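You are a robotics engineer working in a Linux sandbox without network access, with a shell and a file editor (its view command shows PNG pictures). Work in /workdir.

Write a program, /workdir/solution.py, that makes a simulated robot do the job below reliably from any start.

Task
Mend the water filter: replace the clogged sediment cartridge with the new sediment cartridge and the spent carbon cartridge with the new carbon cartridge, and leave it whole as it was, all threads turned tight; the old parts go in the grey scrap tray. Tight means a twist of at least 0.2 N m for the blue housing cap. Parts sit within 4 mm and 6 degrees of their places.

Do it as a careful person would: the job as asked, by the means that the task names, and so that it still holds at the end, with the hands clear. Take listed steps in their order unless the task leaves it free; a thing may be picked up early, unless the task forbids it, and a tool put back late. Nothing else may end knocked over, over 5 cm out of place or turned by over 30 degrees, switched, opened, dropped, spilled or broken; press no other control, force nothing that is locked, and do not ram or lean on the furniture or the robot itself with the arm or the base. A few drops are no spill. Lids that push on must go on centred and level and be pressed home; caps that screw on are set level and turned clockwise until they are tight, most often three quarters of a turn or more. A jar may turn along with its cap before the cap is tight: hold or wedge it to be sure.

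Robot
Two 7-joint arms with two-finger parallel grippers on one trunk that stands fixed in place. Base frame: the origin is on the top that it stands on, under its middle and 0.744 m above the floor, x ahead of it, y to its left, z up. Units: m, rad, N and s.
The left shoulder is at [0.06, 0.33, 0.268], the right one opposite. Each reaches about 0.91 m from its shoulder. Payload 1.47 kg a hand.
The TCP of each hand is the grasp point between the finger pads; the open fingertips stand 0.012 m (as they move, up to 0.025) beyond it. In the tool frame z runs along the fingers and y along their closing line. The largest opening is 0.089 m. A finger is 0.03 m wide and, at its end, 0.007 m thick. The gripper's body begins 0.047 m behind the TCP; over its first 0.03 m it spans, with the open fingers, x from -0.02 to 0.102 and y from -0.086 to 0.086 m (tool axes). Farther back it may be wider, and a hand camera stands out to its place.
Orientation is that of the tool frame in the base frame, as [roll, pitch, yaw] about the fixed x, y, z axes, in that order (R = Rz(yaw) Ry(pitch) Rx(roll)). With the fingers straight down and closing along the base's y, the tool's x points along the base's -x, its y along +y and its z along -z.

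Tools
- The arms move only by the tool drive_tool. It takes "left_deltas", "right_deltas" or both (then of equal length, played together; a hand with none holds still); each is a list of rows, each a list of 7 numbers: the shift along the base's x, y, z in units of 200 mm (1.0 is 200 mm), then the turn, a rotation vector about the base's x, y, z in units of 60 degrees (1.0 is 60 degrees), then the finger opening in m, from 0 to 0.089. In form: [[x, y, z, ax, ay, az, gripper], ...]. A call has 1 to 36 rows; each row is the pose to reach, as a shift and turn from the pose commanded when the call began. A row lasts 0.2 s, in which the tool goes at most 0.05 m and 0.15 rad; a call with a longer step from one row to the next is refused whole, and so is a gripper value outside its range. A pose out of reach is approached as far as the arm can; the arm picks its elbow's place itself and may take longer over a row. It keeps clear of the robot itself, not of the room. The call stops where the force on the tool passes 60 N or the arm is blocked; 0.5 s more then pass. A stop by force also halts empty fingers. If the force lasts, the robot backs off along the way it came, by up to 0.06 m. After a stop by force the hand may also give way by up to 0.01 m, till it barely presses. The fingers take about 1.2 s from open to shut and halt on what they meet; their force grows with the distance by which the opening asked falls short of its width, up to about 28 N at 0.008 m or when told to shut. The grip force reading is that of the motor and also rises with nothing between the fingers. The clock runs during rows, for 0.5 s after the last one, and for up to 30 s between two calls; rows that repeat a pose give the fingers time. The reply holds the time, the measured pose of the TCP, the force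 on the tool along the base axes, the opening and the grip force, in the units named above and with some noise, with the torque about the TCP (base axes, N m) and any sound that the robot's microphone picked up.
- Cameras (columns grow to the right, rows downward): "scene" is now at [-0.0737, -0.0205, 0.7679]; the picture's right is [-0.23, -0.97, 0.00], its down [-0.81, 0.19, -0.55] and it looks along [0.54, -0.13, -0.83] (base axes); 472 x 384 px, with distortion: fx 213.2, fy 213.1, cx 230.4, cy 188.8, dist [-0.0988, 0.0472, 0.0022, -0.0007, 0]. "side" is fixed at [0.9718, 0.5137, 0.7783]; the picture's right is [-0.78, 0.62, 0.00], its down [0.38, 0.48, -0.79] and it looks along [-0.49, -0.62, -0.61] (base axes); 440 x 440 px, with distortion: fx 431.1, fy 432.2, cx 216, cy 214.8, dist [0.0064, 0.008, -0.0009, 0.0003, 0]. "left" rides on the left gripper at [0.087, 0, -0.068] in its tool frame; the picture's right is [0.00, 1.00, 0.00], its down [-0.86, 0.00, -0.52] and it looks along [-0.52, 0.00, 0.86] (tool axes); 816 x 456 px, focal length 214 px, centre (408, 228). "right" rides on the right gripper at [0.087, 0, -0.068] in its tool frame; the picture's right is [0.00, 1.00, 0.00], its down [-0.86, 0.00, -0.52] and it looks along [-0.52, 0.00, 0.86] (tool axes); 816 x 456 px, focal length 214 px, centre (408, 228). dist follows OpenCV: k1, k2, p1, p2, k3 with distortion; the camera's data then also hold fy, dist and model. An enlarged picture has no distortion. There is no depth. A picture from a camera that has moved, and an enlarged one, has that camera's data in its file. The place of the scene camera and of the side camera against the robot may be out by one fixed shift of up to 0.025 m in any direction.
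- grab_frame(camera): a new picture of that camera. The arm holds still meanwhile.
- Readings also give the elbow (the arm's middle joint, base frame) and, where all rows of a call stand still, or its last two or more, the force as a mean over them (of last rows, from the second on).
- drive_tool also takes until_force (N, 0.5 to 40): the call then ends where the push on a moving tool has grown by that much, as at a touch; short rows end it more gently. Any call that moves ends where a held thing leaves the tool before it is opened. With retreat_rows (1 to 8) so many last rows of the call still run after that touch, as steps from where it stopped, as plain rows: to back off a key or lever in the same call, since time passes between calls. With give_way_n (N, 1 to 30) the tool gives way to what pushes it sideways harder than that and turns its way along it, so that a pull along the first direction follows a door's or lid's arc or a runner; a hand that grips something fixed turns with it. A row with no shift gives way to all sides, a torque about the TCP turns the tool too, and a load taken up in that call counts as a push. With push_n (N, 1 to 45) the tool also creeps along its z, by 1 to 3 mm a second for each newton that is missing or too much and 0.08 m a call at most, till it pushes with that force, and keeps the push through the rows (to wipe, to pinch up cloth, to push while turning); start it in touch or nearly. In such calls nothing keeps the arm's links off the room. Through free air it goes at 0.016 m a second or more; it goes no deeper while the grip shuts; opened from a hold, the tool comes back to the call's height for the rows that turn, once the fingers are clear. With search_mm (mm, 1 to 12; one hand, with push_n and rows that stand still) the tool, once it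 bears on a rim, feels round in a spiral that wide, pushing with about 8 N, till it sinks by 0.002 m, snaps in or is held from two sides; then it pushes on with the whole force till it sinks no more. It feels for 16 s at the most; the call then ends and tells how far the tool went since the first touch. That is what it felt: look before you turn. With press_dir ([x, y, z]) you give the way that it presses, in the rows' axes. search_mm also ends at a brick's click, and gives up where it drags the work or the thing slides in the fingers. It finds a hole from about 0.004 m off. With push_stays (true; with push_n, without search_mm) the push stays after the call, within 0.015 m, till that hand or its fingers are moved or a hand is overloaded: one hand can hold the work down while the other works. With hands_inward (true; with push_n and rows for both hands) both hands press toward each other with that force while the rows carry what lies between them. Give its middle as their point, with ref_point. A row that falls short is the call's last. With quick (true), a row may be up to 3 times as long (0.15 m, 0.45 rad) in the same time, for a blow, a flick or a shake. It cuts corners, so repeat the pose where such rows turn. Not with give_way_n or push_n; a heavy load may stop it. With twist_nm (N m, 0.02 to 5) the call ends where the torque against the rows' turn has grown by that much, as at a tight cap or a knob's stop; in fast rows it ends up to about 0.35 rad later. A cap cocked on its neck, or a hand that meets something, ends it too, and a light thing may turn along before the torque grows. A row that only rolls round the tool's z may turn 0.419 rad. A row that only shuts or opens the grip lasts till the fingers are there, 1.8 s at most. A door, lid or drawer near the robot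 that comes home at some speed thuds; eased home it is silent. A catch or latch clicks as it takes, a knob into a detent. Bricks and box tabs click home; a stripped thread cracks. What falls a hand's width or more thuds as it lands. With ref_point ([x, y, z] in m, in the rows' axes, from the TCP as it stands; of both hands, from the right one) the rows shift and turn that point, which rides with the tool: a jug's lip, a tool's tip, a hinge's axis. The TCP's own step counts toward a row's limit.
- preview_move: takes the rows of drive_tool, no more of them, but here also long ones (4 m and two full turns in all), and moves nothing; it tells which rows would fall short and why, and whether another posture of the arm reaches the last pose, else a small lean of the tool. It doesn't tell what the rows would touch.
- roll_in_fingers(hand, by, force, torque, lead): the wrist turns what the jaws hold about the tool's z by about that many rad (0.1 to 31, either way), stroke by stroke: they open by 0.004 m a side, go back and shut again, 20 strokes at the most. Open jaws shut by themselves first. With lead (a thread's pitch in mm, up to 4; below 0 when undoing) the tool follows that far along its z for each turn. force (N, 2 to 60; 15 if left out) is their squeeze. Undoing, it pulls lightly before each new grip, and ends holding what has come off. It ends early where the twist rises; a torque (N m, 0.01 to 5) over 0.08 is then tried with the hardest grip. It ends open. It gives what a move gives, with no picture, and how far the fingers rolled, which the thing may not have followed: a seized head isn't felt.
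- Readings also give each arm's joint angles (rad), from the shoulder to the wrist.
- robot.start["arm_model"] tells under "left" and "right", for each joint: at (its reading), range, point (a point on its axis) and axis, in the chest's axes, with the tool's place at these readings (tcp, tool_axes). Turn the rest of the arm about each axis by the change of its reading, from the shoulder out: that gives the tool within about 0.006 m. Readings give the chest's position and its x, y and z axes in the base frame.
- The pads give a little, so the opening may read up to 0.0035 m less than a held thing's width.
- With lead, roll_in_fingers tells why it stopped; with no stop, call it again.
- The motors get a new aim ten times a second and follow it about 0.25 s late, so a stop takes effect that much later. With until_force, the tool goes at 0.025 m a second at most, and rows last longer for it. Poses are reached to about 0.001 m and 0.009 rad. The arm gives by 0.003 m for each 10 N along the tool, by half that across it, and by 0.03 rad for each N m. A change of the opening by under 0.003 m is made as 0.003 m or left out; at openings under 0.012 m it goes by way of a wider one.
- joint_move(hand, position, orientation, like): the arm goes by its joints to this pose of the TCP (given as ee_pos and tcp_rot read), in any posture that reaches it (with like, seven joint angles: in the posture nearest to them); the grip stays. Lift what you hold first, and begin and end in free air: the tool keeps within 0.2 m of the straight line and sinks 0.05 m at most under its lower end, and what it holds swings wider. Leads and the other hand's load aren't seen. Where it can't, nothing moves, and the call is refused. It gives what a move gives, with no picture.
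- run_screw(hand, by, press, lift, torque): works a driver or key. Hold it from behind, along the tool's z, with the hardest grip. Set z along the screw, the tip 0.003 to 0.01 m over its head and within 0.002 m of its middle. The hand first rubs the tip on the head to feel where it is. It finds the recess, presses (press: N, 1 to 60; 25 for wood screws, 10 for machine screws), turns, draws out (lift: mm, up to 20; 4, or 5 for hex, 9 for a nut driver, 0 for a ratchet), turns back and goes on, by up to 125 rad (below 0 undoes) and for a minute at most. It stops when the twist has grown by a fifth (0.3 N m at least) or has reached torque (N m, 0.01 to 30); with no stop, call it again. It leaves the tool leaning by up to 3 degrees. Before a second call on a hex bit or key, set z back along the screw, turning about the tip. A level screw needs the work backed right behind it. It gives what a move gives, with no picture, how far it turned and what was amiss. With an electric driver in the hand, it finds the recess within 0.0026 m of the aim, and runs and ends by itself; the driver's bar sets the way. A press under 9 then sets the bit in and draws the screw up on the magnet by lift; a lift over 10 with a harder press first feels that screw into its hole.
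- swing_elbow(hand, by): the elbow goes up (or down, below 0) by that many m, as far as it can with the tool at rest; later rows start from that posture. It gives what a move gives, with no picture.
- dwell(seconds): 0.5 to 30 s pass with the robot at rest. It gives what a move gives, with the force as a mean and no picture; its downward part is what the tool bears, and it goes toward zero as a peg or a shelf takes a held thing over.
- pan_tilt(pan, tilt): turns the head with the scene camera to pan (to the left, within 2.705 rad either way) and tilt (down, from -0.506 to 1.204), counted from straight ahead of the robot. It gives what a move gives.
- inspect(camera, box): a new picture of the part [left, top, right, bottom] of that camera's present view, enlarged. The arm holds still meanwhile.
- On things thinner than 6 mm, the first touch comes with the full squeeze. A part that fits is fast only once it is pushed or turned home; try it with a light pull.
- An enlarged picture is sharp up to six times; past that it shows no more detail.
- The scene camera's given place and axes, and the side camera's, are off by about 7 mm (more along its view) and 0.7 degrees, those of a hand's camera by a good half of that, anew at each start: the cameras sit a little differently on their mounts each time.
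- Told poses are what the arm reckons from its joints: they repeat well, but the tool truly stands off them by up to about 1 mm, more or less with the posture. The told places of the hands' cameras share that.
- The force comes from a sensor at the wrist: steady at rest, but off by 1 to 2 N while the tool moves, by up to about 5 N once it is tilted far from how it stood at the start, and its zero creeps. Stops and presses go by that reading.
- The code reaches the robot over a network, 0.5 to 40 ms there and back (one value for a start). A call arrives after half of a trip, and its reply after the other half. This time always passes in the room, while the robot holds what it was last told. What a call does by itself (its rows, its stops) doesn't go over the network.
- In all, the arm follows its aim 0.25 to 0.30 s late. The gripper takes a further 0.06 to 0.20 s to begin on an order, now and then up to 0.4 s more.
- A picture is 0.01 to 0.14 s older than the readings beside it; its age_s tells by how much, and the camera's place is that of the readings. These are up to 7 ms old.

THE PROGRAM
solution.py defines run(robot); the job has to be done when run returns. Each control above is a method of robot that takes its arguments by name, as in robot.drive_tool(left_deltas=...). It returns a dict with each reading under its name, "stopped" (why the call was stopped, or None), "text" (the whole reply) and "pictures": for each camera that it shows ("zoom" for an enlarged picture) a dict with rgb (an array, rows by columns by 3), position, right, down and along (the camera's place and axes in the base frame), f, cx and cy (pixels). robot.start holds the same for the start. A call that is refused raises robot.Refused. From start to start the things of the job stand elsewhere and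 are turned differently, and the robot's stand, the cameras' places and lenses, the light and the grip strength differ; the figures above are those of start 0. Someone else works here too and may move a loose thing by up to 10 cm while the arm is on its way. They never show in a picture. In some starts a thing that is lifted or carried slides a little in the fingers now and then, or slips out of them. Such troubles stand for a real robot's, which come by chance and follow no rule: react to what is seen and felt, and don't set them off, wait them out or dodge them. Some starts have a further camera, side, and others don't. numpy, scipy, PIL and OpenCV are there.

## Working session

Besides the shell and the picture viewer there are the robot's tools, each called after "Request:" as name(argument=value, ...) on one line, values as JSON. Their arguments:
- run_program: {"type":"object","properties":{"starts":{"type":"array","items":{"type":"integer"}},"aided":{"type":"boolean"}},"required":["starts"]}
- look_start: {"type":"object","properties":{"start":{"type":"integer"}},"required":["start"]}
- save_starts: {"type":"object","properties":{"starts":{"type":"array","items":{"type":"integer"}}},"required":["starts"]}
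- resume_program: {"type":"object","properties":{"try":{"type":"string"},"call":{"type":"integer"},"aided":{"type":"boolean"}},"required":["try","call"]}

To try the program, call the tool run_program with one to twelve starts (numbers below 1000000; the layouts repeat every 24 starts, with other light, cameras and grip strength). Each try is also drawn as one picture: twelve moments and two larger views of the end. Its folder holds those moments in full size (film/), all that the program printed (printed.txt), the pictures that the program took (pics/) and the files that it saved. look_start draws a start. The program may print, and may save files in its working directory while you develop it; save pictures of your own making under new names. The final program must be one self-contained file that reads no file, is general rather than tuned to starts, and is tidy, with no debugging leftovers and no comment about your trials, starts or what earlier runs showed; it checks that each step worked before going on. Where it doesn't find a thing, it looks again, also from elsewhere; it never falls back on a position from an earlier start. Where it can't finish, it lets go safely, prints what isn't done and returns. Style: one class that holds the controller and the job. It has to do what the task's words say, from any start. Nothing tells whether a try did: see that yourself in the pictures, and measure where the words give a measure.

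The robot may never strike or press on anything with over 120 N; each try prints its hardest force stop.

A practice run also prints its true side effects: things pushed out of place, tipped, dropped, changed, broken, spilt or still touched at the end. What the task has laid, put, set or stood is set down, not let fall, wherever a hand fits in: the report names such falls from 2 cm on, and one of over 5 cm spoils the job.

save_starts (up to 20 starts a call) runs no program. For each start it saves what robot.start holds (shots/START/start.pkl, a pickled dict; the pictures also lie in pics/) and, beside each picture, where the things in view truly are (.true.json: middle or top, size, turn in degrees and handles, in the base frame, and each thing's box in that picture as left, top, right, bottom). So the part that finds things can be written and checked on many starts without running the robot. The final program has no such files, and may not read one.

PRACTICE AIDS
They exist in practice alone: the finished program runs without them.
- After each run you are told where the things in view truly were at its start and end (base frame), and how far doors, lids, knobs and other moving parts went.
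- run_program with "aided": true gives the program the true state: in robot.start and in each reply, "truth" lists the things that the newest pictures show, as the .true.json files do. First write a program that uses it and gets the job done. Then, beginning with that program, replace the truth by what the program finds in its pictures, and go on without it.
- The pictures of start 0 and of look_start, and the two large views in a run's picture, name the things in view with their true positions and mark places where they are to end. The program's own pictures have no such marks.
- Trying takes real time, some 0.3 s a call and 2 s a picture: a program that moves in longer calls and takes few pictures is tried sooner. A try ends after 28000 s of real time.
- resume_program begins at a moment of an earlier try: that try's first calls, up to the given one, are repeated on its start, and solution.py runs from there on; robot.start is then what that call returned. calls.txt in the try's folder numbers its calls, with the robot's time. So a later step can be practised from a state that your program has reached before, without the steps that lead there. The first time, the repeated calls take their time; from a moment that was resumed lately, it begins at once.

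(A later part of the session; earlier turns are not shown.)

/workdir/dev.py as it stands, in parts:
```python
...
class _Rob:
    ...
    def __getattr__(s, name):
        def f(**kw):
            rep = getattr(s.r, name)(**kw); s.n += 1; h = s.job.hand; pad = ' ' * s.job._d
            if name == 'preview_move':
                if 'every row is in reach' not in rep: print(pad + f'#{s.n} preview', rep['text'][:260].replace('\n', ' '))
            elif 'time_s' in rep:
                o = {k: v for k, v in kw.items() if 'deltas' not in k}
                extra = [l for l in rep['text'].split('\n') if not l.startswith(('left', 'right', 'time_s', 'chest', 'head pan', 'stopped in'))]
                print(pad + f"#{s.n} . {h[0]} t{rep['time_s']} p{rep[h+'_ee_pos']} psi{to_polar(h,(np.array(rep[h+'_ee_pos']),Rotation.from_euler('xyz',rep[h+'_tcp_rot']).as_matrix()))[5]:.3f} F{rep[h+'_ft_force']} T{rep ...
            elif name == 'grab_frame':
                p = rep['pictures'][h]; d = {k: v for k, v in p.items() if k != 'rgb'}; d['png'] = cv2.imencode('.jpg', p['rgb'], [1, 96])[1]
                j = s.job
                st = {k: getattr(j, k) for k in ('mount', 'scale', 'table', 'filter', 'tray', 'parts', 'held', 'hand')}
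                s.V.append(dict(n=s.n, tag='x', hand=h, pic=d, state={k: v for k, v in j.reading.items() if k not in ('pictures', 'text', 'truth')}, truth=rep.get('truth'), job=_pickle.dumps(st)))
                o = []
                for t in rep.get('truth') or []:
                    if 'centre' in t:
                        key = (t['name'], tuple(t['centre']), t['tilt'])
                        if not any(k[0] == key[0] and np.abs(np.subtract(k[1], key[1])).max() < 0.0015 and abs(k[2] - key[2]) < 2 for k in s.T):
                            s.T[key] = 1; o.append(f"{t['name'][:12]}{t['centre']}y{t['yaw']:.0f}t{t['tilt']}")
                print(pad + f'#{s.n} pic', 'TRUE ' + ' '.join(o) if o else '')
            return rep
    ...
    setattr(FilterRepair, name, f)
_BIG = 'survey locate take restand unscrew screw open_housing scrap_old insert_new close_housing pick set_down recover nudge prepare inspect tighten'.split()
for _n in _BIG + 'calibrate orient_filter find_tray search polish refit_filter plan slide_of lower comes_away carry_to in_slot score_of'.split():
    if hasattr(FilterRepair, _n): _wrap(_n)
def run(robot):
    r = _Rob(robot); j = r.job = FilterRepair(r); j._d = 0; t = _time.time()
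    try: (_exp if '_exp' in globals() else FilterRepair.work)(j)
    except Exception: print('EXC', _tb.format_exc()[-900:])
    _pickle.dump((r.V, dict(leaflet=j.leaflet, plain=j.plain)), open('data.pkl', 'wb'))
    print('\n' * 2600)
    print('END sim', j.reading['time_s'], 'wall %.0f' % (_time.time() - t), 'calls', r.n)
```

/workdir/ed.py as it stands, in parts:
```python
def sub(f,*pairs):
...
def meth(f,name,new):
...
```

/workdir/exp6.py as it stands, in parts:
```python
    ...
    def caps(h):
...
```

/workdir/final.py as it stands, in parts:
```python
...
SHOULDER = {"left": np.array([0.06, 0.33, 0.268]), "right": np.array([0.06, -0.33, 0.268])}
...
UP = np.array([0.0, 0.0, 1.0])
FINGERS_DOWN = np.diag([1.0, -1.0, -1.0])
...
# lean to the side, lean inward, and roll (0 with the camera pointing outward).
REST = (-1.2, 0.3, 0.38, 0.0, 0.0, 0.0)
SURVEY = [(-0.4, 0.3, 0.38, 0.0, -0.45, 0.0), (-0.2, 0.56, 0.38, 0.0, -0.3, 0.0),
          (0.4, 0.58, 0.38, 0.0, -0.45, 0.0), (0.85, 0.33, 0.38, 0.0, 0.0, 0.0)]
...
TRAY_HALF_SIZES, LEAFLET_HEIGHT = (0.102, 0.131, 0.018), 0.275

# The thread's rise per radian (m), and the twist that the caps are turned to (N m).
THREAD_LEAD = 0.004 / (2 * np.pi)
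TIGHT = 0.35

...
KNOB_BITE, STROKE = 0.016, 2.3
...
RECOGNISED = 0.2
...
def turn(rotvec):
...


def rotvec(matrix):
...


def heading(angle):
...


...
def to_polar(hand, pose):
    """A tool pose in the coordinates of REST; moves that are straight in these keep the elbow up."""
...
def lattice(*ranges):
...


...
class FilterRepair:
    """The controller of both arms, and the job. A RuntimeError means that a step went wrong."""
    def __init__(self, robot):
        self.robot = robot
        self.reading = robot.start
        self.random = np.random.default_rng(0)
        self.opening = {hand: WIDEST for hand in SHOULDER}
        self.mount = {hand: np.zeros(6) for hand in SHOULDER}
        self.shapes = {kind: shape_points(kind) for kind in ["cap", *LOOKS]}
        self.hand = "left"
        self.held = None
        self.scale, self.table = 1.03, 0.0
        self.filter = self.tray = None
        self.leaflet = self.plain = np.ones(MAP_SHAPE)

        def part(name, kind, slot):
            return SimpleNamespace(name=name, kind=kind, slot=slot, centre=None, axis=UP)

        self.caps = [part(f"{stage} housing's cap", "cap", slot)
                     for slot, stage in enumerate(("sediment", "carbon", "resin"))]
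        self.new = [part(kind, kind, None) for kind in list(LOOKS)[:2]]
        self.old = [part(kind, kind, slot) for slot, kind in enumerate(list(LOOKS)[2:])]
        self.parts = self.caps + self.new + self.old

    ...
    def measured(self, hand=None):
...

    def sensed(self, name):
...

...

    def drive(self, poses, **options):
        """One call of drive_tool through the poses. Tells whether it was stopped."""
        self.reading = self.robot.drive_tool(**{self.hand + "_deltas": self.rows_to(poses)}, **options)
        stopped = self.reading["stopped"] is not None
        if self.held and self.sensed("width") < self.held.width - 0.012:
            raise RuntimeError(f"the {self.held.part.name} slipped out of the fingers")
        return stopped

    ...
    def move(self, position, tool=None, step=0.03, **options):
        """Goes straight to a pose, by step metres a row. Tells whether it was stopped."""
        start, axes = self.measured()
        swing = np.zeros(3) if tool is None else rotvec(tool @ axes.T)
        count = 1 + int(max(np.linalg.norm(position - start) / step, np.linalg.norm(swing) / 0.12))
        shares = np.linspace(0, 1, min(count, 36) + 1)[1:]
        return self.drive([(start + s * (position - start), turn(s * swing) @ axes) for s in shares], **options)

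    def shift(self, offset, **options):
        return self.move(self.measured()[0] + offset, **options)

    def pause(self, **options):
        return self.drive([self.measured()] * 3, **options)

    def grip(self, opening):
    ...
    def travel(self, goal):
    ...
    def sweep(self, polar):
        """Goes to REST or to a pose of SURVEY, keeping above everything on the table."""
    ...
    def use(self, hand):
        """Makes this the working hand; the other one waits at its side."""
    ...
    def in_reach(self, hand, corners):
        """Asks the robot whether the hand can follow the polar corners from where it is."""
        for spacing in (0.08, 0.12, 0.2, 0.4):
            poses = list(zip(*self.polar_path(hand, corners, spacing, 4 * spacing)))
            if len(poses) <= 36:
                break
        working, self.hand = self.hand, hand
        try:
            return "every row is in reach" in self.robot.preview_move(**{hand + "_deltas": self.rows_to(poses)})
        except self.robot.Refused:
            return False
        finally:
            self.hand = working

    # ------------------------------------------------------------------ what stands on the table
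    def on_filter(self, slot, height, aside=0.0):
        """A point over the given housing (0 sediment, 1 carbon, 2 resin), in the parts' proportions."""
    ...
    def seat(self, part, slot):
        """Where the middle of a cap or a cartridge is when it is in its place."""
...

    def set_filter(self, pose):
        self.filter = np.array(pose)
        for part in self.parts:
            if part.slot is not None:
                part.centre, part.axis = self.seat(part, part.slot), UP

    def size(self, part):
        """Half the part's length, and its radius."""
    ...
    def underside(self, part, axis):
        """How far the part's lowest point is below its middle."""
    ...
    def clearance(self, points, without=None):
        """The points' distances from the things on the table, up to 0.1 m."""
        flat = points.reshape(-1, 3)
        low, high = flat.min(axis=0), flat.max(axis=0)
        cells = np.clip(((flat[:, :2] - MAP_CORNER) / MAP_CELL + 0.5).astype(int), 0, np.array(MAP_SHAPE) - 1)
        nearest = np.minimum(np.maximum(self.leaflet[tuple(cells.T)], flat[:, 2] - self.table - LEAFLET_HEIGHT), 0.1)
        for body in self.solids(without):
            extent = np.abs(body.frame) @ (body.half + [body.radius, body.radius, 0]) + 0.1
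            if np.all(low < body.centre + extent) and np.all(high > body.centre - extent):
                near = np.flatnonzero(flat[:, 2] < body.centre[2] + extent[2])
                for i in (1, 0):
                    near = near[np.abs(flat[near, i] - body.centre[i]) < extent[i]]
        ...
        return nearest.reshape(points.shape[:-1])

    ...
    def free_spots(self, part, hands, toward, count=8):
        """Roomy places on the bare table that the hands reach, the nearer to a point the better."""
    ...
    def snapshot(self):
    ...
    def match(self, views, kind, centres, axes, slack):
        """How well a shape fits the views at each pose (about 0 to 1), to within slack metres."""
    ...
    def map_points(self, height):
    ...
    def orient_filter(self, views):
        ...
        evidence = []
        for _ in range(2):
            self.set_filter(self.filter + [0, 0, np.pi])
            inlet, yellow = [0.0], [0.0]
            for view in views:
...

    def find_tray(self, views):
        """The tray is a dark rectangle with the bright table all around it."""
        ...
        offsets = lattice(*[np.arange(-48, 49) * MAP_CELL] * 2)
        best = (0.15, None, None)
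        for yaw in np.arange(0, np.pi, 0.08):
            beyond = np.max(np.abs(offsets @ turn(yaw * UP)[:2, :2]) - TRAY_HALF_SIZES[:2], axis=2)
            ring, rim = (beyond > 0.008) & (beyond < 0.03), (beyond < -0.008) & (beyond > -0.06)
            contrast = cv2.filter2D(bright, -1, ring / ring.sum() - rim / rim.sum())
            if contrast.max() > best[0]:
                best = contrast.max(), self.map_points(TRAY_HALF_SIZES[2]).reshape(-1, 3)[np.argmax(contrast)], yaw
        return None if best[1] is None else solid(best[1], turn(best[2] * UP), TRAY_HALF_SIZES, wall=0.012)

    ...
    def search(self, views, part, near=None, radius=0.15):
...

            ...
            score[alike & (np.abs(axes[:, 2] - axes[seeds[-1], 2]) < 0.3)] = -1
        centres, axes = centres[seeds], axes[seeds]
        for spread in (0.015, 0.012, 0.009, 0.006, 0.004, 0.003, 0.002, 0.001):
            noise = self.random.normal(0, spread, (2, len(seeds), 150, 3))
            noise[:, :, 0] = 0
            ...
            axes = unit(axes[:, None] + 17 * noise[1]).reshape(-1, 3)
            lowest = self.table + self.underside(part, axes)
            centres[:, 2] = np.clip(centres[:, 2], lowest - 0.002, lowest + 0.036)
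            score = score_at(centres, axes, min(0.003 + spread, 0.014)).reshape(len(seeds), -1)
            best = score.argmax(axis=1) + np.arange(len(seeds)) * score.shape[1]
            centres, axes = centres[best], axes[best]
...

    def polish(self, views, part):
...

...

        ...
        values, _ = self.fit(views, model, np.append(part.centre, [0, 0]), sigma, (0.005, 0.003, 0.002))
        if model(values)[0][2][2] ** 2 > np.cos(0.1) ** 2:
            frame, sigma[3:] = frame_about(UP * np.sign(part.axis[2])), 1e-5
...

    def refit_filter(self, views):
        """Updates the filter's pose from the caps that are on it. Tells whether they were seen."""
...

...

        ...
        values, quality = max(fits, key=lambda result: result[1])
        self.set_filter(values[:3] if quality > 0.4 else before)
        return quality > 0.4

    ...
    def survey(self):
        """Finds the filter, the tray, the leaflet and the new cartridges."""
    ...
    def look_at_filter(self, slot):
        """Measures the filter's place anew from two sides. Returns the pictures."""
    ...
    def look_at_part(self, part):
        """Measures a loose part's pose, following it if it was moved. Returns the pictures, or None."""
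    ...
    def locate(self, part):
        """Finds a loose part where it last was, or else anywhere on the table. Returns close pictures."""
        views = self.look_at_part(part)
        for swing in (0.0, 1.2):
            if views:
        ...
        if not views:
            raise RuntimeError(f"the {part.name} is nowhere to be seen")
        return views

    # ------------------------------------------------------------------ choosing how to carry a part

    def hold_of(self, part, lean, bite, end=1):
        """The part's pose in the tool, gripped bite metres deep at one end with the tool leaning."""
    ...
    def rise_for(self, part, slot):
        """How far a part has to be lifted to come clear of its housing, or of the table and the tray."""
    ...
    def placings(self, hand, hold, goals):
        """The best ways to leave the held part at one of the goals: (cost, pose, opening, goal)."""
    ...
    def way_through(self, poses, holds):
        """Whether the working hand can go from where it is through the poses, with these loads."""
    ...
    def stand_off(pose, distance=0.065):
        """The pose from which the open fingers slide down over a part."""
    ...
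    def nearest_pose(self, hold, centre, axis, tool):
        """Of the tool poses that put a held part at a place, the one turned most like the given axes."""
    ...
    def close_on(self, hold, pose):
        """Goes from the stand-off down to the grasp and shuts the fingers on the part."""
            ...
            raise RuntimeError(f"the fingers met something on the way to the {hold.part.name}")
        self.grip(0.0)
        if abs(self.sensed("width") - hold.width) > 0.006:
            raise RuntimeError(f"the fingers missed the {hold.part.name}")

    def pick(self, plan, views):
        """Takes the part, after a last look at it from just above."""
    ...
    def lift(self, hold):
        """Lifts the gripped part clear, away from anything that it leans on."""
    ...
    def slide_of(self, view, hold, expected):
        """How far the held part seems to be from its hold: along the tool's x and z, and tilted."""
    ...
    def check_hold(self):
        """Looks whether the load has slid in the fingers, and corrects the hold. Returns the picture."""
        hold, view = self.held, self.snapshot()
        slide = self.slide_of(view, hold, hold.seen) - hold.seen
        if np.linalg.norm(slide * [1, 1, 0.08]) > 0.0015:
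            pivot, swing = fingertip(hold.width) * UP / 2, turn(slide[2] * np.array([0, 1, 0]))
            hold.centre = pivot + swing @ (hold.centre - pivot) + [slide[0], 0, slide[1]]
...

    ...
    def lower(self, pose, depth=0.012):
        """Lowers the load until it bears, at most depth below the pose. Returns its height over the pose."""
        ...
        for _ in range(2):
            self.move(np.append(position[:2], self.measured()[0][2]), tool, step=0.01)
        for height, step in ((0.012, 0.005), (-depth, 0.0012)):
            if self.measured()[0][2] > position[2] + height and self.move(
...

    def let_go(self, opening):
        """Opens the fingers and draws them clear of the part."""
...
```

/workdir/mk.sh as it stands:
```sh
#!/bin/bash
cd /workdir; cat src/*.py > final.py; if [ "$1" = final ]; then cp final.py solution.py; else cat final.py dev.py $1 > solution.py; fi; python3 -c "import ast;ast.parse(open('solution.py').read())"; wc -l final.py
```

Request:
run_program(starts=[20], aided=true)

```text
start 20: the program ran to its end; ended at 54 s after 91 calls; force stops 0; side effects: none; picture: runs/012_start20/film.png
truly, at the start (base frame, m): three stage water filter middle [0.562, -0.048, 0.056], turned 89.0 degrees; new sediment cartridge middle [0.551, -0.434, 0.066], turned -84.0 degrees; new carbon cartridge middle [0.489, -0.285, 0.066], turned 155.0 degrees; resin cartridge middle [0.574, 0.031, 0.086], turned 89.0 degrees; blue housing cap middle [0.573, -0.138, 0.142], turned -117.0 degrees; blue housing cap middle [0.573, -0.054, 0.142], turned -102.0 degrees; blue housing cap middle [0.574, 0.031, 0.14], turned 89.0 degrees; clogged sediment cartridge middle [0.573, -0.138, 0.086], turned 89.0 degrees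; spent carbon cartridge middle [0.573, -0.054, 0.086], turned 89.0 degrees; filter scrap top [0.573, 0.222, -0.001], turned 92.0 degrees; cartridge board middle [0.489, -0.355, 0.0], turned 86.0 degrees; water filter leaflet middle [0.167, 0.003, 0.128], turned 87.0 degrees
truly, at the end (base frame, m): three stage water filter middle [0.562, -0.048, 0.056], turned 89.0 degrees; new sediment cartridge middle [0.551, -0.434, 0.066], turned -84.0 degrees; new carbon cartridge middle [0.489, -0.285, 0.066], turned 155.0 degrees; resin cartridge middle [0.574, 0.031, 0.086], turned 89.0 degrees; blue housing cap middle [0.573, -0.138, 0.142], turned -117.0 degrees; blue housing cap middle [0.573, -0.054, 0.142], turned -102.0 degrees; blue housing cap middle [0.574, 0.031, 0.14], turned 89.0 degrees; clogged sediment cartridge middle [0.573, -0.138, 0.086], turned 89.0 degrees; spent carbon cartridge middle [0.573, -0.054, 0.086], turned 89.0 degrees; filter scrap top [0.573, 0.222, -0.001], turned 92.0 degrees; water filter leaflet middle [0.175, 0.003, 0.128], turned 87.0 degrees



















































































































































































































































































































































































































































































































































































































































































































































































































































































































































































































































































































































































































































































































































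


















































































































































































































































































































































































































































































































































































































































































































































































































































































































































































































































































































































































































END sim 53.8 wall 59 calls 45
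```

```bash
cd /workdir && grep -v '^ *$' runs/012_start20/printed.txt | grep -v '^#' | cut -c1-200 | grep -n -B1 MOVED; ls runs/012_start20/pics | head -12
```

```text
1:MOVED right [([0.167, 0.003, 0.128], 87.0)] [1.367, -0.682, -0.841, 1.929] [0.066, -0.4921, 0.517] [ 0.09  0.37  0.38 -0.  ]
--
11-      right [([0.167, 0.003, 0.128], 87.0)] [-0.079, -0.761, -0.607, 2.086] [-0.113, -0.3471, 0.51] [-1.08  0.31  0.38  0.  ]
12:MOVED right [([0.17, 0.003, 0.128], 88.0)] [-0.232, -0.778, -0.578, 2.11] [-0.1159, -0.3181, 0.508] [-1.2   0.3   0.38 -0.  ]
--
21-      left [([0.17, 0.003, 0.128], 88.0)] [0.396, -0.227, 0.175, 1.915] [0.042, 0.3281, 0.5648] [-0.6   0.47  0.38 -0.24]
22:MOVED left [] [0.323, -0.065, 0.124, 1.819] [0.0889, 0.3131, 0.5639] [-0.45  0.55  0.38 -0.4 ]
--
42-      right [] [0.606, -0.002, -0.208, 1.775] [0.1081, -0.3099, 0.5609] [ 0.4   0.58  0.38 -0.45]
43:MOVED right [([0.175, 0.003, 0.128], 87.0)] [0.75, -0.182, -0.18, 1.895] [0.065, -0.3379, 0.5661] [ 0.55  0.5   0.38 -0.3 ]
000_left.json
000_left.png
000_right.json
000_right.png
000_scene.json
000_scene.png
000_side.json
000_side.png
003_scene.json
003_scene.png
005_scene.json
005_scene.png
```

```bash
cd /workdir && python3 - <<'E'
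from ed import *
sub('00','REST = (-1.2, 0.3, 0.38, 0.0, 0.0, 0.0)','REST = (-0.55, 0.38, 0.42, 0.0, 0.0, 0.0)','(-0.4, 0.3, 0.38, 0.0, -0.45, 0.0)','(-0.25, 0.33, 0.38, 0.0, -0.35, 0.0)','TIGHT = 0.35','TIGHT = 0.4')
sub('10','''        self.hand = "left"
''','''        self.hand = "left"
        self.aim = {hand: self.measured(hand) for hand in SHOULDER}
''')
meth('10','rows_to','''
    def rows_to(self, hand, poses):
        position, tool = self.aim[hand]
        return [[*(p - position) / 0.2, *rotvec(r @ tool.T) * 3 / np.pi, self.opening[hand]] for p, r in poses]

    def send(self, rows, **options):
        """One call of drive_tool. Keeps track of the commanded pose and tells whether it was stopped."""
        rows = np.array(rows, float)
        self.reading = self.robot.drive_tool(**{self.hand + "_deltas": rows.tolist()}, **options)
        stopped = self.reading["stopped"] is not None
        position, tool = self.aim[self.hand]
        position, tool = position + 0.2 * rows[-1, :3], turn(rows[-1, 3:6] * np.pi / 3) @ tool
        reached, axes = self.measured()
        trust = 1.0 if stopped or "push_n" in options or np.linalg.norm(reached - position) > 0.004 else 0.25
        self.aim[self.hand] = position + trust * (reached - position), turn(trust * rotvec(axes @ tool.T)) @ tool
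        if self.held and self.sensed("width") < self.held.width - 0.012:
            raise RuntimeError(f"the {self.held.part.name} slipped out of the fingers")
        return stopped
''')
meth('10','drive','''
    def drive(self, poses, **options):
        return self.send(self.rows_to(self.hand, poses), **options)
''')
sub('10','''        start, axes = self.measured()
        swing''','''        start, axes = self.aim[self.hand]
        swing''','self.move(self.measured()[0] + offset, **options)','self.move(self.aim[self.hand][0] + offset, **options)','self.drive([self.measured()] * 3, **options)','self.drive([self.aim[self.hand]] * 3, **options)',
'''        working, self.hand = self.hand, hand
''','','''self.rows_to(poses)})
        except self.robot.Refused:
            return False
        finally:
            self.hand = working
''','''self.rows_to(hand, poses)})
        except self.robot.Refused:
            return False
''')
meth('10','spin','''
    def spin(self, angle, step, lead=0.0, **options):
        """Rolls the upright tool anticlockwise, by step radians a row, rising by lead metres a radian."""
        angles = np.linspace(0, angle, 2 + int(abs(angle) / step))[1:37]
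        return self.send([[0, 0, a * lead / 0.2, 0, 0, a * 3 / np.pi, self.opening[self.hand]] for a in angles],
                         **options)
''')
meth('20','set_filter','''
    def set_filter(self, pose, rises=(0.0, 0.0, 0.0)):
        """Puts the filter at (x, y, yaw) with the parts in it; rises tell how high the caps stand."""
        self.filter = np.array(pose)
        for part in self.parts:
            if part.slot is not None:
                part.centre = self.seat(part, part.slot) + (part.kind == "cap") * rises[part.slot] * UP
                part.axis = UP

    def vacant_slots(self, part):
        """The housings that the part could have fallen onto or into."""
        rivals = [other for other in (self.caps if part.kind == "cap" else self.parts) if other is not part]
        return [slot for slot in range(3) if all(other.slot != slot for other in rivals)]

    def in_tray(self, part):
        local = np.abs((part.centre - self.tray.centre) @ self.tray.frame)
        foot = part.centre[2] - self.underside(part, part.axis) - self.table
        return part.slot is None and np.all(local[:2] < self.tray.half[:2] - 0.015) and foot < 0.015
''')
sub('40','self.set_filter(values[:3] if quality > 0.4 else before)\n        return quality > 0.4','''self.filter = before
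        if quality > 0.4:
            self.set_filter(values[:3], values[3:])
        return quality > 0.4''',
'''        centres, axes = centres[seeds], axes[seeds]
''','''        seats = [self.seat(part, slot) for slot in self.vacant_slots(part)]
        floors = np.repeat([self.table] * len(seeds) + [seat[2] - self.size(part)[0] for seat in seats], 150)
        centres, axes = np.array([*centres[seeds], *seats]), np.array([*axes[seeds]] + [UP] * len(seats))
''','(2, len(seeds), 150, 3)','(2, len(centres), 150, 3)','lowest = self.table + self.underside','lowest = floors + self.underside','.reshape(len(seeds), -1)\n            best = score.argmax(axis=1) + np.arange(len(seeds)) * score.shape[1]','.reshape(-1, 150)\n            best = score.argmax(axis=1) + np.arange(len(score)) * 150',
'np.cos(0.1) ** 2:','np.cos(0.16 if part.kind == "cap" else 0.1) ** 2:')
sub('50','''        views = self.look_at_part(part)
        for swing''','''        part.slot = None
        views = self.look_at_part(part)
        for swing''','''            raise RuntimeError(f"the {part.name} is nowhere to be seen")
''','''            raise RuntimeError(f"the {part.name} is nowhere to be seen")
        for slot in self.vacant_slots(part):
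            if np.linalg.norm((part.centre - self.seat(part, slot)) / [0.007, 0.007, 0.018]) < 1 and part.axis[2] > 0.98:
                part.slot = slot
''')
sub('60','''        slide = self.slide_of(view, hold, hold.seen) - hold.seen
        if np.linalg.norm(slide * [1, 1, 0.08]) > 0.0015:
''','''        slide = self.slide_of(view, hold, hold.seen) - hold.seen
        if np.linalg.norm(slide * [1, 1, self.size(hold.part)[0]]) > 0.0022:
''','''        for _ in range(2):
            self.move(np.append(position[:2], self.measured()[0][2]), tool, step=0.01)
''','''        self.move(np.append(position[:2], self.measured()[0][2]), tool, step=0.01)
''')
meth('60','carry_to','''
    def carry_to(self, goals_for):
        """Carries the load to above the best of its goals. Returns the tool pose there and the opening."""
        hold = self.held
        for _ in range(4):
            for _, pose, opening, goal in self.placings(self.hand, hold, goals_for(hold.part))[:8]:
                risen = pose[0] + self.rise_for(hold.part, goal.slot) * UP, pose[1]
                if self.way_through([risen, pose], [hold] * 2):
                    break
            else:
                break
            self.travel(risen)
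            if self.goal_stands(goal, self.check_hold()):
                exact = self.nearest_pose(hold, goal.centre, goal.axis, pose[1])
                if np.linalg.norm(rotvec(exact[1] @ pose[1].T)) < 0.15:
                    return exact, opening
        raise RuntimeError(f"the {hold.part.name} cannot be taken to its place")

    def goal_stands(self, goal, view):
        """Whether the housing or the tray under the load is still where the goal took it to be."""
        if goal.slot is not None:
            before, part = self.filter, self.held.part
            if self.refit_filter([view]) and np.linalg.norm(self.seat(part, goal.slot) - goal.centre) < 0.004:
                self.set_filter(before)
                return True
            pose = self.measured()
            self.look_at_filter(goal.slot)
            if np.linalg.norm(self.seat(part, goal.slot) - goal.centre) > 0.002:
                return False
            self.travel(pose)
        elif goal.tray:
            self.tray = self.find_tray([view], self.tray.centre) or self.tray
            return np.linalg.norm(self.tray.centre - goal.tray.centre) < 0.02
        return True
''')
meth('60','set_down','''
    def set_down(self, goals_for):
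        """Stands the load on the table or in the tray, and sees where it has stayed."""
        part = self.held.part
        pose, opening = self.carry_to(goals_for)
        if not -0.018 < self.lower(pose, 0.02) < 0.022:
            raise RuntimeError(f"the {part.name} did not come to rest where it should")
        self.let_go(opening)
        if not self.in_sight(part):
            self.locate(part)

    def in_sight(self, part):
        """Whether the hand's camera shows the part where it is taken to be."""
        around = part.centre + lattice(*[(-0.004, 0, 0.004)] * 3).reshape(-1, 3)
        return self.score_of(self.match([self.snapshot()], part.kind, around, part.axis, 0.006).max()) > 0.7 * RECOGNISED

    def score_of(self, score):
        return score

    def set_in(self, slot, rise=0.0):
        """Lowers the load into or onto a housing, to rise above its seat. Returns the opening to leave it with."""
        pose, opening = self.carry_to(lambda part: self.slot_goals(part, slot))
        pose = pose[0] + rise * UP, pose[1]
        height = self.lower(pose)
        if height > 0.006:
            self.pause(push_n=4, search_mm=6, press_dir=[0, 0, -1])
            height = self.lower((np.append(self.measured()[0][:2], pose[0][2]), pose[1]))
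        if abs(height) > 0.006:
            raise RuntimeError(f"the {self.held.part.name} does not go home")
        return opening
''')
sub('40','def find_tray(self, views):','def find_tray(self, views, near=None):','''rim / rim.sum())
''','''rim / rim.sum())
            if near is not None:
                contrast *= np.linalg.norm(points - near, axis=2) < 0.15
''','self.map_points(TRAY_HALF_SIZES[2]).reshape','points.reshape','        best = (0.15, None, None)\n','        best, points = (0.15, None, None), self.map_points(TRAY_HALF_SIZES[2])\n')
E
cat > src/70_job.py <<'E'
    # ------------------------------------------------------------------ where parts can go

    def goal(self, part, foot, cost, axis=UP, tray=None):
        return SimpleNamespace(centre=foot + self.underside(part, axis) * UP, axis=axis, slot=None, tray=tray, cost=cost)

    def table_goals(self, part, hands, toward):
        """Places to stand a part on; a cap that is upside down is first laid on its side."""
        axes = heading(np.arange(6) * np.pi / 3) if part.kind == "cap" and part.axis[2] < -0.5 else [UP]
        return [self.goal(part, *spot, axis) for spot in self.free_spots(part, hands, toward) for axis in axes]

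    def tray_goals(self, part):
        goals = []
        for x, y in itertools.product((-0.045, 0.0, 0.045), (-0.075, -0.045, 0.045, 0.075)):
            foot = self.tray.centre + self.tray.frame @ [x, y, 0.004 - self.tray.half[2]]
            room = self.clearance(foot + 0.02 * UP, part)
            if room > self.size(part)[1] + 0.015:
                goals.append(self.goal(part, foot, 30 * max(0.07 - room, 0), tray=self.tray))
        return goals

    def slot_goals(self, part, slot):
        return [SimpleNamespace(centre=self.seat(part, slot), axis=UP, slot=slot, tray=None, cost=0.0)]

    @staticmethod
    def nearest_hand(point):
        return min(SHOULDER, key=lambda hand: np.linalg.norm((point - SHOULDER[hand])[:2]))

    def take(self, part, goals_for):
        """Picks a part up so that it can go to one of its goals, standing it elsewhere first if need be."""
        for _ in range(5):
            if part.slot is None:
                views = self.locate(part)
            if part.slot is not None:
                views = self.look_at_filter(part.slot)
            goals = goals_for(part)
            plan = self.plan(part, goals) if part.axis[2] > 0.99 else None
            if plan:
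                return self.pick(plan, views)
            self.restand(part, views, goals[0].centre if goals else part.centre)
        raise RuntimeError(f"the {part.name} cannot be held the right way")

    def restand(self, part, views, toward):
        """Stands a part on a free spot, if possible one that suits the hand nearest to a point."""
        first = self.nearest_hand(part.centre)
        for hands, near in (([first, self.nearest_hand(toward)], (toward + part.centre) / 2), ([first], part.centre)):
            goals = self.table_goals(part, hands, near)
            plan = self.plan(part, goals)
            if plan:
                self.pick(plan, views)
                return self.set_down(lambda _: goals)
        raise RuntimeError(f"no hand can grip the {part.name} where it is")

    # ------------------------------------------------------------------ threads

    def roll(self):
        return to_polar(self.hand, self.aim[self.hand])[5]

    def knob_pose(self, cap, roll):
        """The hold on the knob of a cap that is on its housing, and the tool pose for it at a roll."""
        hold = self.hold_of(cap, 0.0, KNOB_BITE * self.scale)
        x, y, _ = cap.centre - SHOULDER[self.hand]
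        tool = turn((np.arctan2(y, x) + roll) * UP) @ FINGERS_DOWN
        return hold, (cap.centre - tool @ hold.centre, tool)

    def grip_knob(self, cap, roll):
        """Goes to a cap that is on its housing and grips its knob."""
        if np.linalg.norm((cap.centre - SHOULDER[self.hand])[:2]) > 0.645:
            self.use(self.nearest_hand(cap.centre))
        views, before = self.look_at_filter(cap.slot), cap.centre
        self.travel(self.stand_off(self.knob_pose(cap, roll)[1], 0.04))
        if not self.refit_filter(views + [self.snapshot()]) or np.linalg.norm(cap.centre - before) > 0.03:
            raise RuntimeError("the filter is not where it was")
        hold, pose = self.knob_pose(cap, roll)
        self.opening[self.hand] = hold.width + 0.018
        self.close_on(hold, pose)
        return hold

    def regrip(self, cap, roll):
        """Lets the knob go, turns the wrist back to the given roll and grips the knob again."""
        hold, (position, tool) = self.knob_pose(cap, self.roll())
        self.grip(hold.width + 0.016)
        self.move(np.append(position[:2], self.aim[self.hand][0][2]), tool)
        self.spin(roll - self.roll(), 0.38)
        self.shut(hold)

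    def comes_away(self):
        """Pulls lightly on the gripped cap and tells whether it follows."""
        position, before = self.measured()[0], self.sensed("ft_force")[2]
        stopped = self.shift(0.004 * UP, step=0.001, until_force=6)
        if stopped or before - self.sensed("ft_force")[2] > 6:
            self.move(position)
            return False
        return True

    def unscrew(self, cap):
        """Unscrews a cap, stroke by stroke, and lifts it off."""
        hold = self.grip_knob(cap, -STROKE)
        self.spin(0.06, 0.02, THREAD_LEAD)
        self.spin(0.4, 0.05, THREAD_LEAD)
        for _ in range(5):
            self.spin(STROKE - self.roll(), 0.14, THREAD_LEAD)
            if self.comes_away():
                return self.lift(hold)
            self.regrip(cap, -STROKE)
        raise RuntimeError(f"the {cap.name} does not come off")

    def screw(self, cap):
        """Turns the gripped cap clockwise, stroke by stroke, until it is tight."""
        for _ in range(9):
            if self.spin(-STROKE - self.roll(), 0.13, THREAD_LEAD, twist_nm=0.25) and self.tighten():
                return
            if self.roll() < 0.5 - STROKE:
                self.regrip(cap, STROKE)
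        raise RuntimeError(f"the {cap.name} does not come tight")

    def tighten(self):
        """Winds the twist on the cap up in small steps. Tells whether it has borne a tight one."""
        for _ in range(10):
            self.spin(-0.012, 0.006)
            if -self.sensed("wrist_torque")[2] > TIGHT:
                self.pause()
                if -self.sensed("wrist_torque")[2] > 0.8 * TIGHT:
                    return True
        return False

    # ------------------------------------------------------------------ the job

    def prepare(self, slot):
        part = self.new[slot]
        views = self.locate(part)
        if part.axis[2] < 0.99:
            self.restand(part, views, self.seat(part, slot))

    def open_housing(self, slot):
        cap = self.caps[slot]
        views = self.locate(cap) if cap.slot is None else None
        if cap.slot is not None:
            self.unscrew(cap)
            self.set_down(lambda _: self.table_goals(cap, [self.hand], self.seat(cap, slot)))
        elif cap.axis[2] < 0.99 or cap.centre[2] > self.table + 0.055:
            self.restand(cap, views, self.seat(cap, slot))

    def scrap_old(self, slot):
        part = self.old[slot]
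        self.take(part, self.tray_goals)
        self.set_down(self.tray_goals)
        if not self.in_tray(part):
            raise RuntimeError(f"the {part.name} is not in the tray")

    def insert_new(self, slot):
        part = self.new[slot]
        self.take(part, lambda _: self.slot_goals(part, slot))
        self.let_go(self.set_in(slot))
        part.centre, part.axis = self.seat(part, slot), UP
        if not self.in_sight(part):
            raise RuntimeError(f"the {part.name} does not show in its housing")
        part.slot = slot

    def close_housing(self, slot):
        cap = self.caps[slot]
        if cap.slot is None:
            self.take(cap, lambda _: self.slot_goals(cap, slot))
            self.set_in(slot, THREAD_DEPTH)
            cap.centre, cap.axis, cap.slot, self.held = self.seat(cap, slot), UP, slot, None
            self.regrip(cap, STROKE)
        else:
            self.grip_knob(cap, STROKE)
        self.screw(cap)
        self.let_go(self.sensed("width") + 0.018)
        self.look_at_filter(slot)
        if abs(cap.centre[2] - self.seat(cap, slot)[2]) > 0.003:
            raise RuntimeError(f"the {cap.name} is tight but not down")

    def recover(self):
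        """After a mishap: sets down what is still held, and draws the open hand clear."""
        hold = self.held
        if hold and self.sensed("width") > hold.width - 0.012:
            position, tool = self.measured()
            foot = (position + tool @ hold.centre)[2] - self.underside(hold.part, tool @ hold.axis)
            at_filter = any(np.linalg.norm((position - self.on_filter(slot, 0))[:2]) < 0.04 for slot in range(3))
            self.shift(np.clip(self.table + (0.175 if at_filter else 0.06) - foot, 0.005, 0.12) * UP, step=0.015)
            self.check_hold()
            return self.set_down(lambda part: self.table_goals(part, [self.hand], position))
        self.let_go(max(self.sensed("width") + 0.016, 0.06))
        if hold:
            hold.part.centre[2], hold.part.axis = self.table + 0.04, UP
            self.reading = self.robot.dwell(seconds=3)
        return None

    def attempt(self, step, slot):
        """Does a step, recovering and trying again where it goes wrong. Tells whether it worked."""
        for _ in range(6):
            try:
                step(slot)
                return True
            except (RuntimeError, self.robot.Refused) as trouble:
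                print(f"Trouble: {trouble}.")
            for _ in range(3):
                try:
                    self.recover()
                    break
                except (RuntimeError, self.robot.Refused) as trouble:
                    print(f"Trouble: {trouble}.")
        return False

    def work(self):
        self.survey()
        for slot in range(2):
            self.attempt(self.prepare, slot)
        for slot in range(2):
            for step in (self.open_housing, self.scrap_old, self.insert_new, self.close_housing):
                if not self.attempt(step, slot):
                    print("FAILED", step.__name__, slot)
                    return
        self.sweep(REST)
        print("DONE")


def run(robot):
    FilterRepair(robot).work()
E
python3 - <<'E'
from ed import *
sub('60','''        self.grip(0.0)
        if abs(self.sensed("width") - hold.width) > 0.006:''','''        self.shut(hold)

    def shut(self, hold):
        self.grip(0.0)
        if abs(self.sensed("width") - hold.width) > 0.006:''')
sub('00','''# The thread's rise per radian (m), and the twist that the caps are turned to (N m).
THREAD_LEAD = 0.004 / (2 * np.pi)''','''# The thread's rise per radian and in all (m), and the twist that the caps are turned to (N m).
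THREAD_LEAD, THREAD_DEPTH = 0.004 / (2 * np.pi), 0.008''')
s=open('dev.py').read()
a=s.index('def run(robot):')
s=s[:a]+'''def run(robot):
    import sys
    out = sys.stdout; sys.stdout = open('log.txt', 'w')
    r = _Rob(robot); j = r.job = FilterRepair(r); j._d = 0; t = _time.time()
    try: (_exp if '_exp' in globals() else FilterRepair.work)(j)
    except Exception: print('EXC', _tb.format_exc()[-900:])
    _pickle.dump((r.V, dict(leaflet=j.leaflet, plain=j.plain)), open('data.pkl', 'wb'))
    sys.stdout.close(); sys.stdout = out
    print(''.join(l[:110].rstrip() + ' | ' for l in open('log.txt') if l.startswith(('Trouble', 'FAILED', 'DONE', 'EXC', 'Not ', 'The ')))[-700:], 'sim', j.reading['time_s'], 'wall %.0f' % (_time.time() - t))
'''
s=s.replace("rep = getattr(s.r, name)(**kw); s.n += 1;","assert s.n < 900 and s.job.reading['time_s'] < 2200\n            rep = getattr(s.r, name)(**kw); s.n += 1;")
open('dev.py','w').write(s)
E
cat > lg.sh <<'E'
#!/bin/bash
# lg.sh START : high level log of latest run of that start
d=$(ls -d /workdir/runs/*_start$1 | tail -1); grep -v "^ *#[0-9]* \. " $d/log.txt | grep -v 'pic $' | sed -E 's/ +/ /2g; s/ cartridge//g; s/ housing.s//g; s/([^0-9])0\./\1./g' | cut -c1-${2:-200}
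E
chmod +x lg.sh; ./mk.sh
```

```text
1500 final.py
```

Request:
run_program(starts=[0,1,2,5,8,19], aided=true)

```text
start 0: the program ran to its end; ended at 347 s after 192 calls; force stops 0; side effects: none; picture: runs/013_start0/film.png
truly, at the start (base frame, m): three stage water filter middle [0.454, -0.224, 0.057], turned 2.0 degrees; new sediment cartridge middle [0.141, -0.199, 0.066], turned 45.0 degrees; new carbon cartridge middle [0.182, -0.122, 0.066], turned 56.0 degrees; resin cartridge middle [0.533, -0.233, 0.087], turned 2.0 degrees; blue housing cap middle [0.364, -0.238, 0.141], turned 2.0 degrees; blue housing cap middle [0.449, -0.236, 0.141], turned 2.0 degrees; blue housing cap middle [0.533, -0.233, 0.141], turned 2.0 degrees; clogged sediment cartridge middle [0.364, -0.238, 0.087], turned 2.0 degrees; spent carbon cartridge middle [0.449, -0.236, 0.087], turned 2.0 degrees; filter scrap top [0.763, -0.177, 0.0], turned -9.0 degrees; water filter leaflet middle [0.505, 0.115, 0.072], turned 51.0 degrees; cartridge board middle [0.204, -0.217, 0.001], turned 1.0 degrees
truly, at the end (base frame, m): three stage water filter middle [0.454, -0.224, 0.057], turned 2.0 degrees; new sediment cartridge middle [-0.013, -0.076, 0.018], turned 106.0 degrees; new carbon cartridge middle [0.182, -0.122, 0.066], turned 56.0 degrees; resin cartridge middle [0.533, -0.233, 0.087], turned 2.0 degrees; blue housing cap middle [0.177, 0.052, 0.031], turned -37.0 degrees; blue housing cap middle [0.449, -0.236, 0.141], turned 2.0 degrees; blue housing cap middle [0.533, -0.233, 0.141], turned 2.0 degrees; clogged sediment cartridge middle [0.749, -0.219, 0.06], turned 1.0 degrees; spent carbon cartridge middle [0.449, -0.236, 0.087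], turned 2.0 degrees; filter scrap top [0.763, -0.177, 0.0], turned -9.0 degrees; cartridge board middle [0.204, -0.217, 0.001], turned 1.0 degrees; water filter leaflet middle [0.505, 0.115, 0.072], turned 51.0 degrees
Trouble: there is no free way for the arm. | Trouble: there is no free way for the arm. | Trouble: there is no free way for the arm. | Trouble: there is no free way for the arm. | Trouble: there is no free way for the arm. | Trouble: there is no free way for the arm. | Trouble: there is no free way for the arm. | Trouble: there is no free way for the arm. | Trouble: the new sediment cartridge slipped out of the fingers. | Trouble: there is no free way for the arm. | Trouble: there is no free way for the arm. | Trouble: there is no free way for the arm. | FAILED insert_new 0 |  sim 347.1 wall 416

start 1: the program ran to its end; ended at 1206 s after 719 calls; force stops 0; side effects: none; picture: runs/013_start1/film.png
truly, at the start (base frame, m): three stage water filter middle [0.557, 0.001, 0.057], turned 104.0 degrees; new sediment cartridge middle [0.454, -0.44, 0.014], turned -7.0 degrees; new carbon cartridge middle [0.564, -0.341, 0.067], turned 157.0 degrees; resin cartridge middle [0.548, 0.088, 0.09], turned 104.0 degrees; blue housing cap middle [0.593, -0.092, 0.151], turned -123.0 degrees; blue housing cap middle [0.57, -0.002, 0.152], turned -19.0 degrees; blue housing cap middle [0.548, 0.088, 0.149], turned 104.0 degrees; clogged sediment cartridge middle [0.593, -0.092, 0.09], turned 104.0 degrees; spent carbon cartridge middle [0.57, -0.002, 0.09], turned 104.0 degrees; filter scrap top [0.535, 0.349, -0.006], turned 67.0 degrees; water filter leaflet middle [0.182, 0.001, 0.123], turned 90.0 degrees
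truly, at the end (base frame, m): three stage water filter middle [0.555, 0.0, 0.057], turned 102.0 degrees; new sediment cartridge middle [0.588, -0.095, 0.09], turned -16.0 degrees; new carbon cartridge middle [0.564, -0.341, 0.067], turned 157.0 degrees; resin cartridge middle [0.548, 0.087, 0.09], turned 103.0 degrees; blue housing cap middle [0.589, -0.094, 0.149], turned 178.0 degrees; blue housing cap middle [0.569, -0.003, 0.152], turned -21.0 degrees; blue housing cap middle [0.548, 0.087, 0.149], turned 102.0 degrees; clogged sediment cartridge middle [0.573, 0.328, 0.06], turned 165.0 degrees; spent carbon cartridge middle [0.569, -0.003, 0.09], turned 103.0 degrees; filter scrap top [0.535, 0.349, -0.006], turned 67.0 degrees; cartridge board middle [0.506, -0.286, -0.004], turned 83.0 degrees; water filter leaflet middle [0.182, 0.002, 0.123], turned 90.0 degrees
Trouble: the sediment housing's cap is stuck. | Trouble: the sediment housing's cap does not come tight. | Trouble: the sediment housing's cap does not come tight. | Trouble: the sediment housing's cap does not come tight. | Trouble: the sediment housing's cap does not come tight. | Trouble: the sediment housing's cap does not come tight. | Trouble: the sediment housing's cap does not come tight. | FAILED close_housing 0 |  sim 1206.2 wall 1496

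start 2: the program ran to its end; ended at 1321 s after 900 calls; force stops 0; side effects: filter cap0 is still touched; picture: runs/013_start2/film.png
truly, at the start (base frame, m): three stage water filter middle [0.616, 0.029, 0.057], turned 85.0 degrees; new sediment cartridge middle [0.591, -0.412, 0.017], turned 1.0 degrees; new carbon cartridge middle [0.592, -0.155, 0.034], turned 173.0 degrees; resin cartridge middle [0.634, 0.108, 0.088], turned 85.0 degrees; blue housing cap middle [0.62, -0.065, 0.143], turned 85.0 degrees; blue housing cap middle [0.627, 0.022, 0.144], turned 166.0 degrees; blue housing cap middle [0.634, 0.108, 0.143], turned 85.0 degrees; clogged sediment cartridge middle [0.62, -0.065, 0.088], turned 85.0 degrees; spent carbon cartridge middle [0.627, 0.022, 0.088], turned 85.0 degrees; filter scrap top [0.545, 0.332, -0.001], turned 104.0 degrees; cartridge board middle [0.581, -0.278, 0.0], turned 93.0 degrees; water filter leaflet middle [0.181, 0.042, 0.128], turned 87.0 degrees
truly, at the end (base frame, m): three stage water filter middle [0.616, 0.028, 0.057], turned 85.0 degrees; new sediment cartridge middle [0.62, -0.066, 0.088], turned -16.0 degrees; new carbon cartridge middle [0.591, -0.157, 0.034], turned 172.0 degrees; resin cartridge middle [0.635, 0.107, 0.088], turned 85.0 degrees; blue housing cap middle [0.62, -0.065, 0.143], turned 67.0 degrees; blue housing cap middle [0.627, 0.021, 0.144], turned 166.0 degrees; blue housing cap middle [0.635, 0.107, 0.143], turned 85.0 degrees; clogged sediment cartridge middle [0.612, 0.299, 0.022], turned -96.0 degrees; spent carbon cartridge middle [0.627, 0.021, 0.088], turned 85.0 degrees; filter scrap top [0.547, 0.332, -0.001], turned 104.0 degrees; cartridge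 board middle [0.581, -0.279, 0.0], turned 93.0 degrees; grey scrap tray middle [0.547, 0.332, 0.013], turned 104.0 degrees
ouble: no hand can grip the new carbon cartridge where it is. | Trouble: no hand can grip the new carbon cartridge where it is. | Trouble: no hand can grip the new carbon cartridge where it is. | Trouble: no hand can grip the new carbon cartridge where it is. | Trouble: no hand can grip the new carbon cartridge where it is. | Trouble: the sediment housing's cap is stuck. | Trouble: the sediment housing's cap does not come tight. | Trouble: the sediment housing's cap does not come tight. | Trouble: the sediment housing's cap does not come tight. | Trouble: the sediment housing's cap does not come tight. | Trouble: the sediment housing's cap does not come tight. | EXC n.py", line 1554, in f |  sim 1320.7 wall 1617

start 5: the program ran to its end; ended at 526 s after 299 calls; force stops 0; side effects: none; picture: runs/013_start5/film.png
truly, at the start (base frame, m): three stage water filter middle [0.578, -0.077, 0.06], turned 70.0 degrees; new sediment cartridge middle [0.601, -0.551, 0.021], turned -5.0 degrees; new carbon cartridge middle [0.573, -0.271, 0.059], turned 108.0 degrees; resin cartridge middle [0.615, -0.007, 0.09], turned 70.0 degrees; blue housing cap middle [0.559, -0.165, 0.145], turned -160.0 degrees; blue housing cap middle [0.587, -0.086, 0.144], turned 167.0 degrees; blue housing cap middle [0.615, -0.007, 0.143], turned 70.0 degrees; clogged sediment cartridge middle [0.559, -0.165, 0.09], turned 70.0 degrees; spent carbon cartridge middle [0.587, -0.086, 0.09], turned 70.0 degrees; filter scrap top [0.593, 0.194, 0.004], turned 79.0 degrees; water filter leaflet middle [0.217, -0.052, 0.133], turned 82.0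 degrees; cartridge board middle [0.518, -0.401, 0.005], turned 86.0 degrees; grey scrap tray middle [0.593, 0.194, 0.018], turned 79.0 degrees
truly, at the end (base frame, m): three stage water filter middle [0.708, -0.191, 0.059], turned -9.0 degrees; new sediment cartridge middle [0.62, -0.188, 0.09], turned 13.0 degrees; new carbon cartridge middle [0.573, -0.271, 0.059], turned 108.0 degrees; resin cartridge middle [0.784, -0.213, 0.087], turned -8.0 degrees; blue housing cap middle [0.619, -0.188, 0.143], turned -96.0 degrees; blue housing cap middle [0.702, -0.202, 0.143], turned 88.0 degrees; blue housing cap middle [0.785, -0.215, 0.141], turned -9.0 degrees; clogged sediment cartridge middle [0.548, 0.2, 0.063], turned 86.0 degrees; spent carbon cartridge middle [0.7, -0.202, 0.088], turned -9.0 degrees; filter scrap top [0.593, 0.194, 0.004], turned 79.0 degrees; water filter leaflet middle [0.241, -0.046, 0.133], turned 88.0 degrees; cartridge board middle [0.518, -0.401, 0.005], turned 86.0 degrees
Trouble: the fingers missed the sediment housing's cap. | Trouble: the filter was not found again. | Trouble: the filter was not found again. | Trouble: the filter was not found again. | Trouble: the filter was not found again. | Trouble: the filter was not found again. | FAILED close_housing 0 |  sim 526.2 wall 613

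start 8: the program ran to its end; ended at 1158 s after 730 calls; force stops 0; side effects: none; picture: runs/013_start8/film.png
truly, at the start (base frame, m): three stage water filter middle [0.538, -0.072, 0.058], turned 100.0 degrees; new sediment cartridge middle [0.452, -0.386, 0.067], turned -49.0 degrees; new carbon cartridge middle [0.571, -0.394, 0.067], turned -15.0 degrees; resin cartridge middle [0.536, 0.008, 0.088], turned 100.0 degrees; blue housing cap middle [0.566, -0.159, 0.144], turned -140.0 degrees; blue housing cap middle [0.551, -0.076, 0.144], turned -130.0 degrees; blue housing cap middle [0.536, 0.008, 0.142], turned 100.0 degrees; clogged sediment cartridge middle [0.566, -0.159, 0.088], turned 100.0 degrees; spent carbon cartridge middle [0.551, -0.076, 0.088], turned 100.0 degrees; filter scrap top [0.508, 0.22, 0.001], turned 77.0 degrees; cartridge board middle [0.512, -0.336, 0.002], turned 93.0 degrees; water filter leaflet middle [0.16, 0.009, 0.129], turned 83.0 degrees; grey scrap tray middle [0.508, 0.22, 0.014], turned 77.0 degrees
truly, at the end (base frame, m): three stage water filter middle [0.538, -0.071, 0.058], turned 95.0 degrees; new sediment cartridge middle [0.559, -0.16, 0.088], turned -98.0 degrees; new carbon cartridge middle [0.571, -0.394, 0.067], turned -15.0 degrees; resin cartridge middle [0.541, 0.009, 0.088], turned 96.0 degrees; blue housing cap middle [0.557, -0.16, 0.142], turned -6.0 degrees; blue housing cap middle [0.55, -0.075, 0.144], turned -135.0 degrees; blue housing cap middle [0.542, 0.009, 0.142], turned 95.0 degrees; clogged sediment cartridge middle [0.466, 0.233, 0.061], turned 116.0 degrees; spent carbon cartridge middle [0.55, -0.075, 0.088], turned 96.0 degrees; filter scrap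 top [0.508, 0.22, 0.001], turned 77.0 degrees; cartridge board middle [0.512, -0.336, 0.002], turned 93.0 degrees
Trouble: the sediment housing's cap does not come tight. | Trouble: the sediment housing's cap does not come tight. | Trouble: the sediment housing's cap does not come tight. | Trouble: the sediment housing's cap does not come tight. | Trouble: the sediment housing's cap does not come tight. | Trouble: the sediment housing's cap does not come tight. | FAILED close_housing 0 |  sim 1157.9 wall 1441

start 19: the program ran to its end; ended at 308 s after 153 calls; force stops 0; side effects: none; picture: runs/013_start19/film.png
truly, at the start (base frame, m): three stage water filter middle [0.631, 0.064, 0.06], turned 98.0 degrees; new sediment cartridge middle [0.598, -0.368, 0.021], turned 178.0 degrees; new carbon cartridge middle [0.348, -0.249, 0.021], turned -89.0 degrees; resin cartridge middle [0.632, 0.142, 0.089], turned 98.0 degrees; blue housing cap middle [0.655, -0.023, 0.143], turned 141.0 degrees; blue housing cap middle [0.643, 0.06, 0.143], turned -150.0 degrees; blue housing cap middle [0.632, 0.142, 0.142], turned 98.0 degrees; clogged sediment cartridge middle [0.655, -0.023, 0.089], turned 98.0 degrees; spent carbon cartridge middle [0.643, 0.06, 0.089], turned 98.0 degrees; filter scrap top [0.559, 0.359, 0.004], turned 81.0 degrees; grey scrap tray middle [0.559, 0.359, 0.018], turned 81.0 degrees; water filter leaflet middle [0.21, 0.083, 0.132], turned 85.0 degrees; cartridge board middle [0.551, -0.208, 0.005], turned 90.0 degrees
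truly, at the end (base frame, m): 
Trouble: the sediment housing's cap is stuck. | Trouble: the sediment housing's cap is stuck. | Trouble: the arm fell short of its aim. | Trouble: the arm fell short of its aim. | Trouble: the arm fell short of its aim. | Trouble: the arm fell short of its aim. | FAILED open_housing 0 |  sim 307.8 wall 356
```

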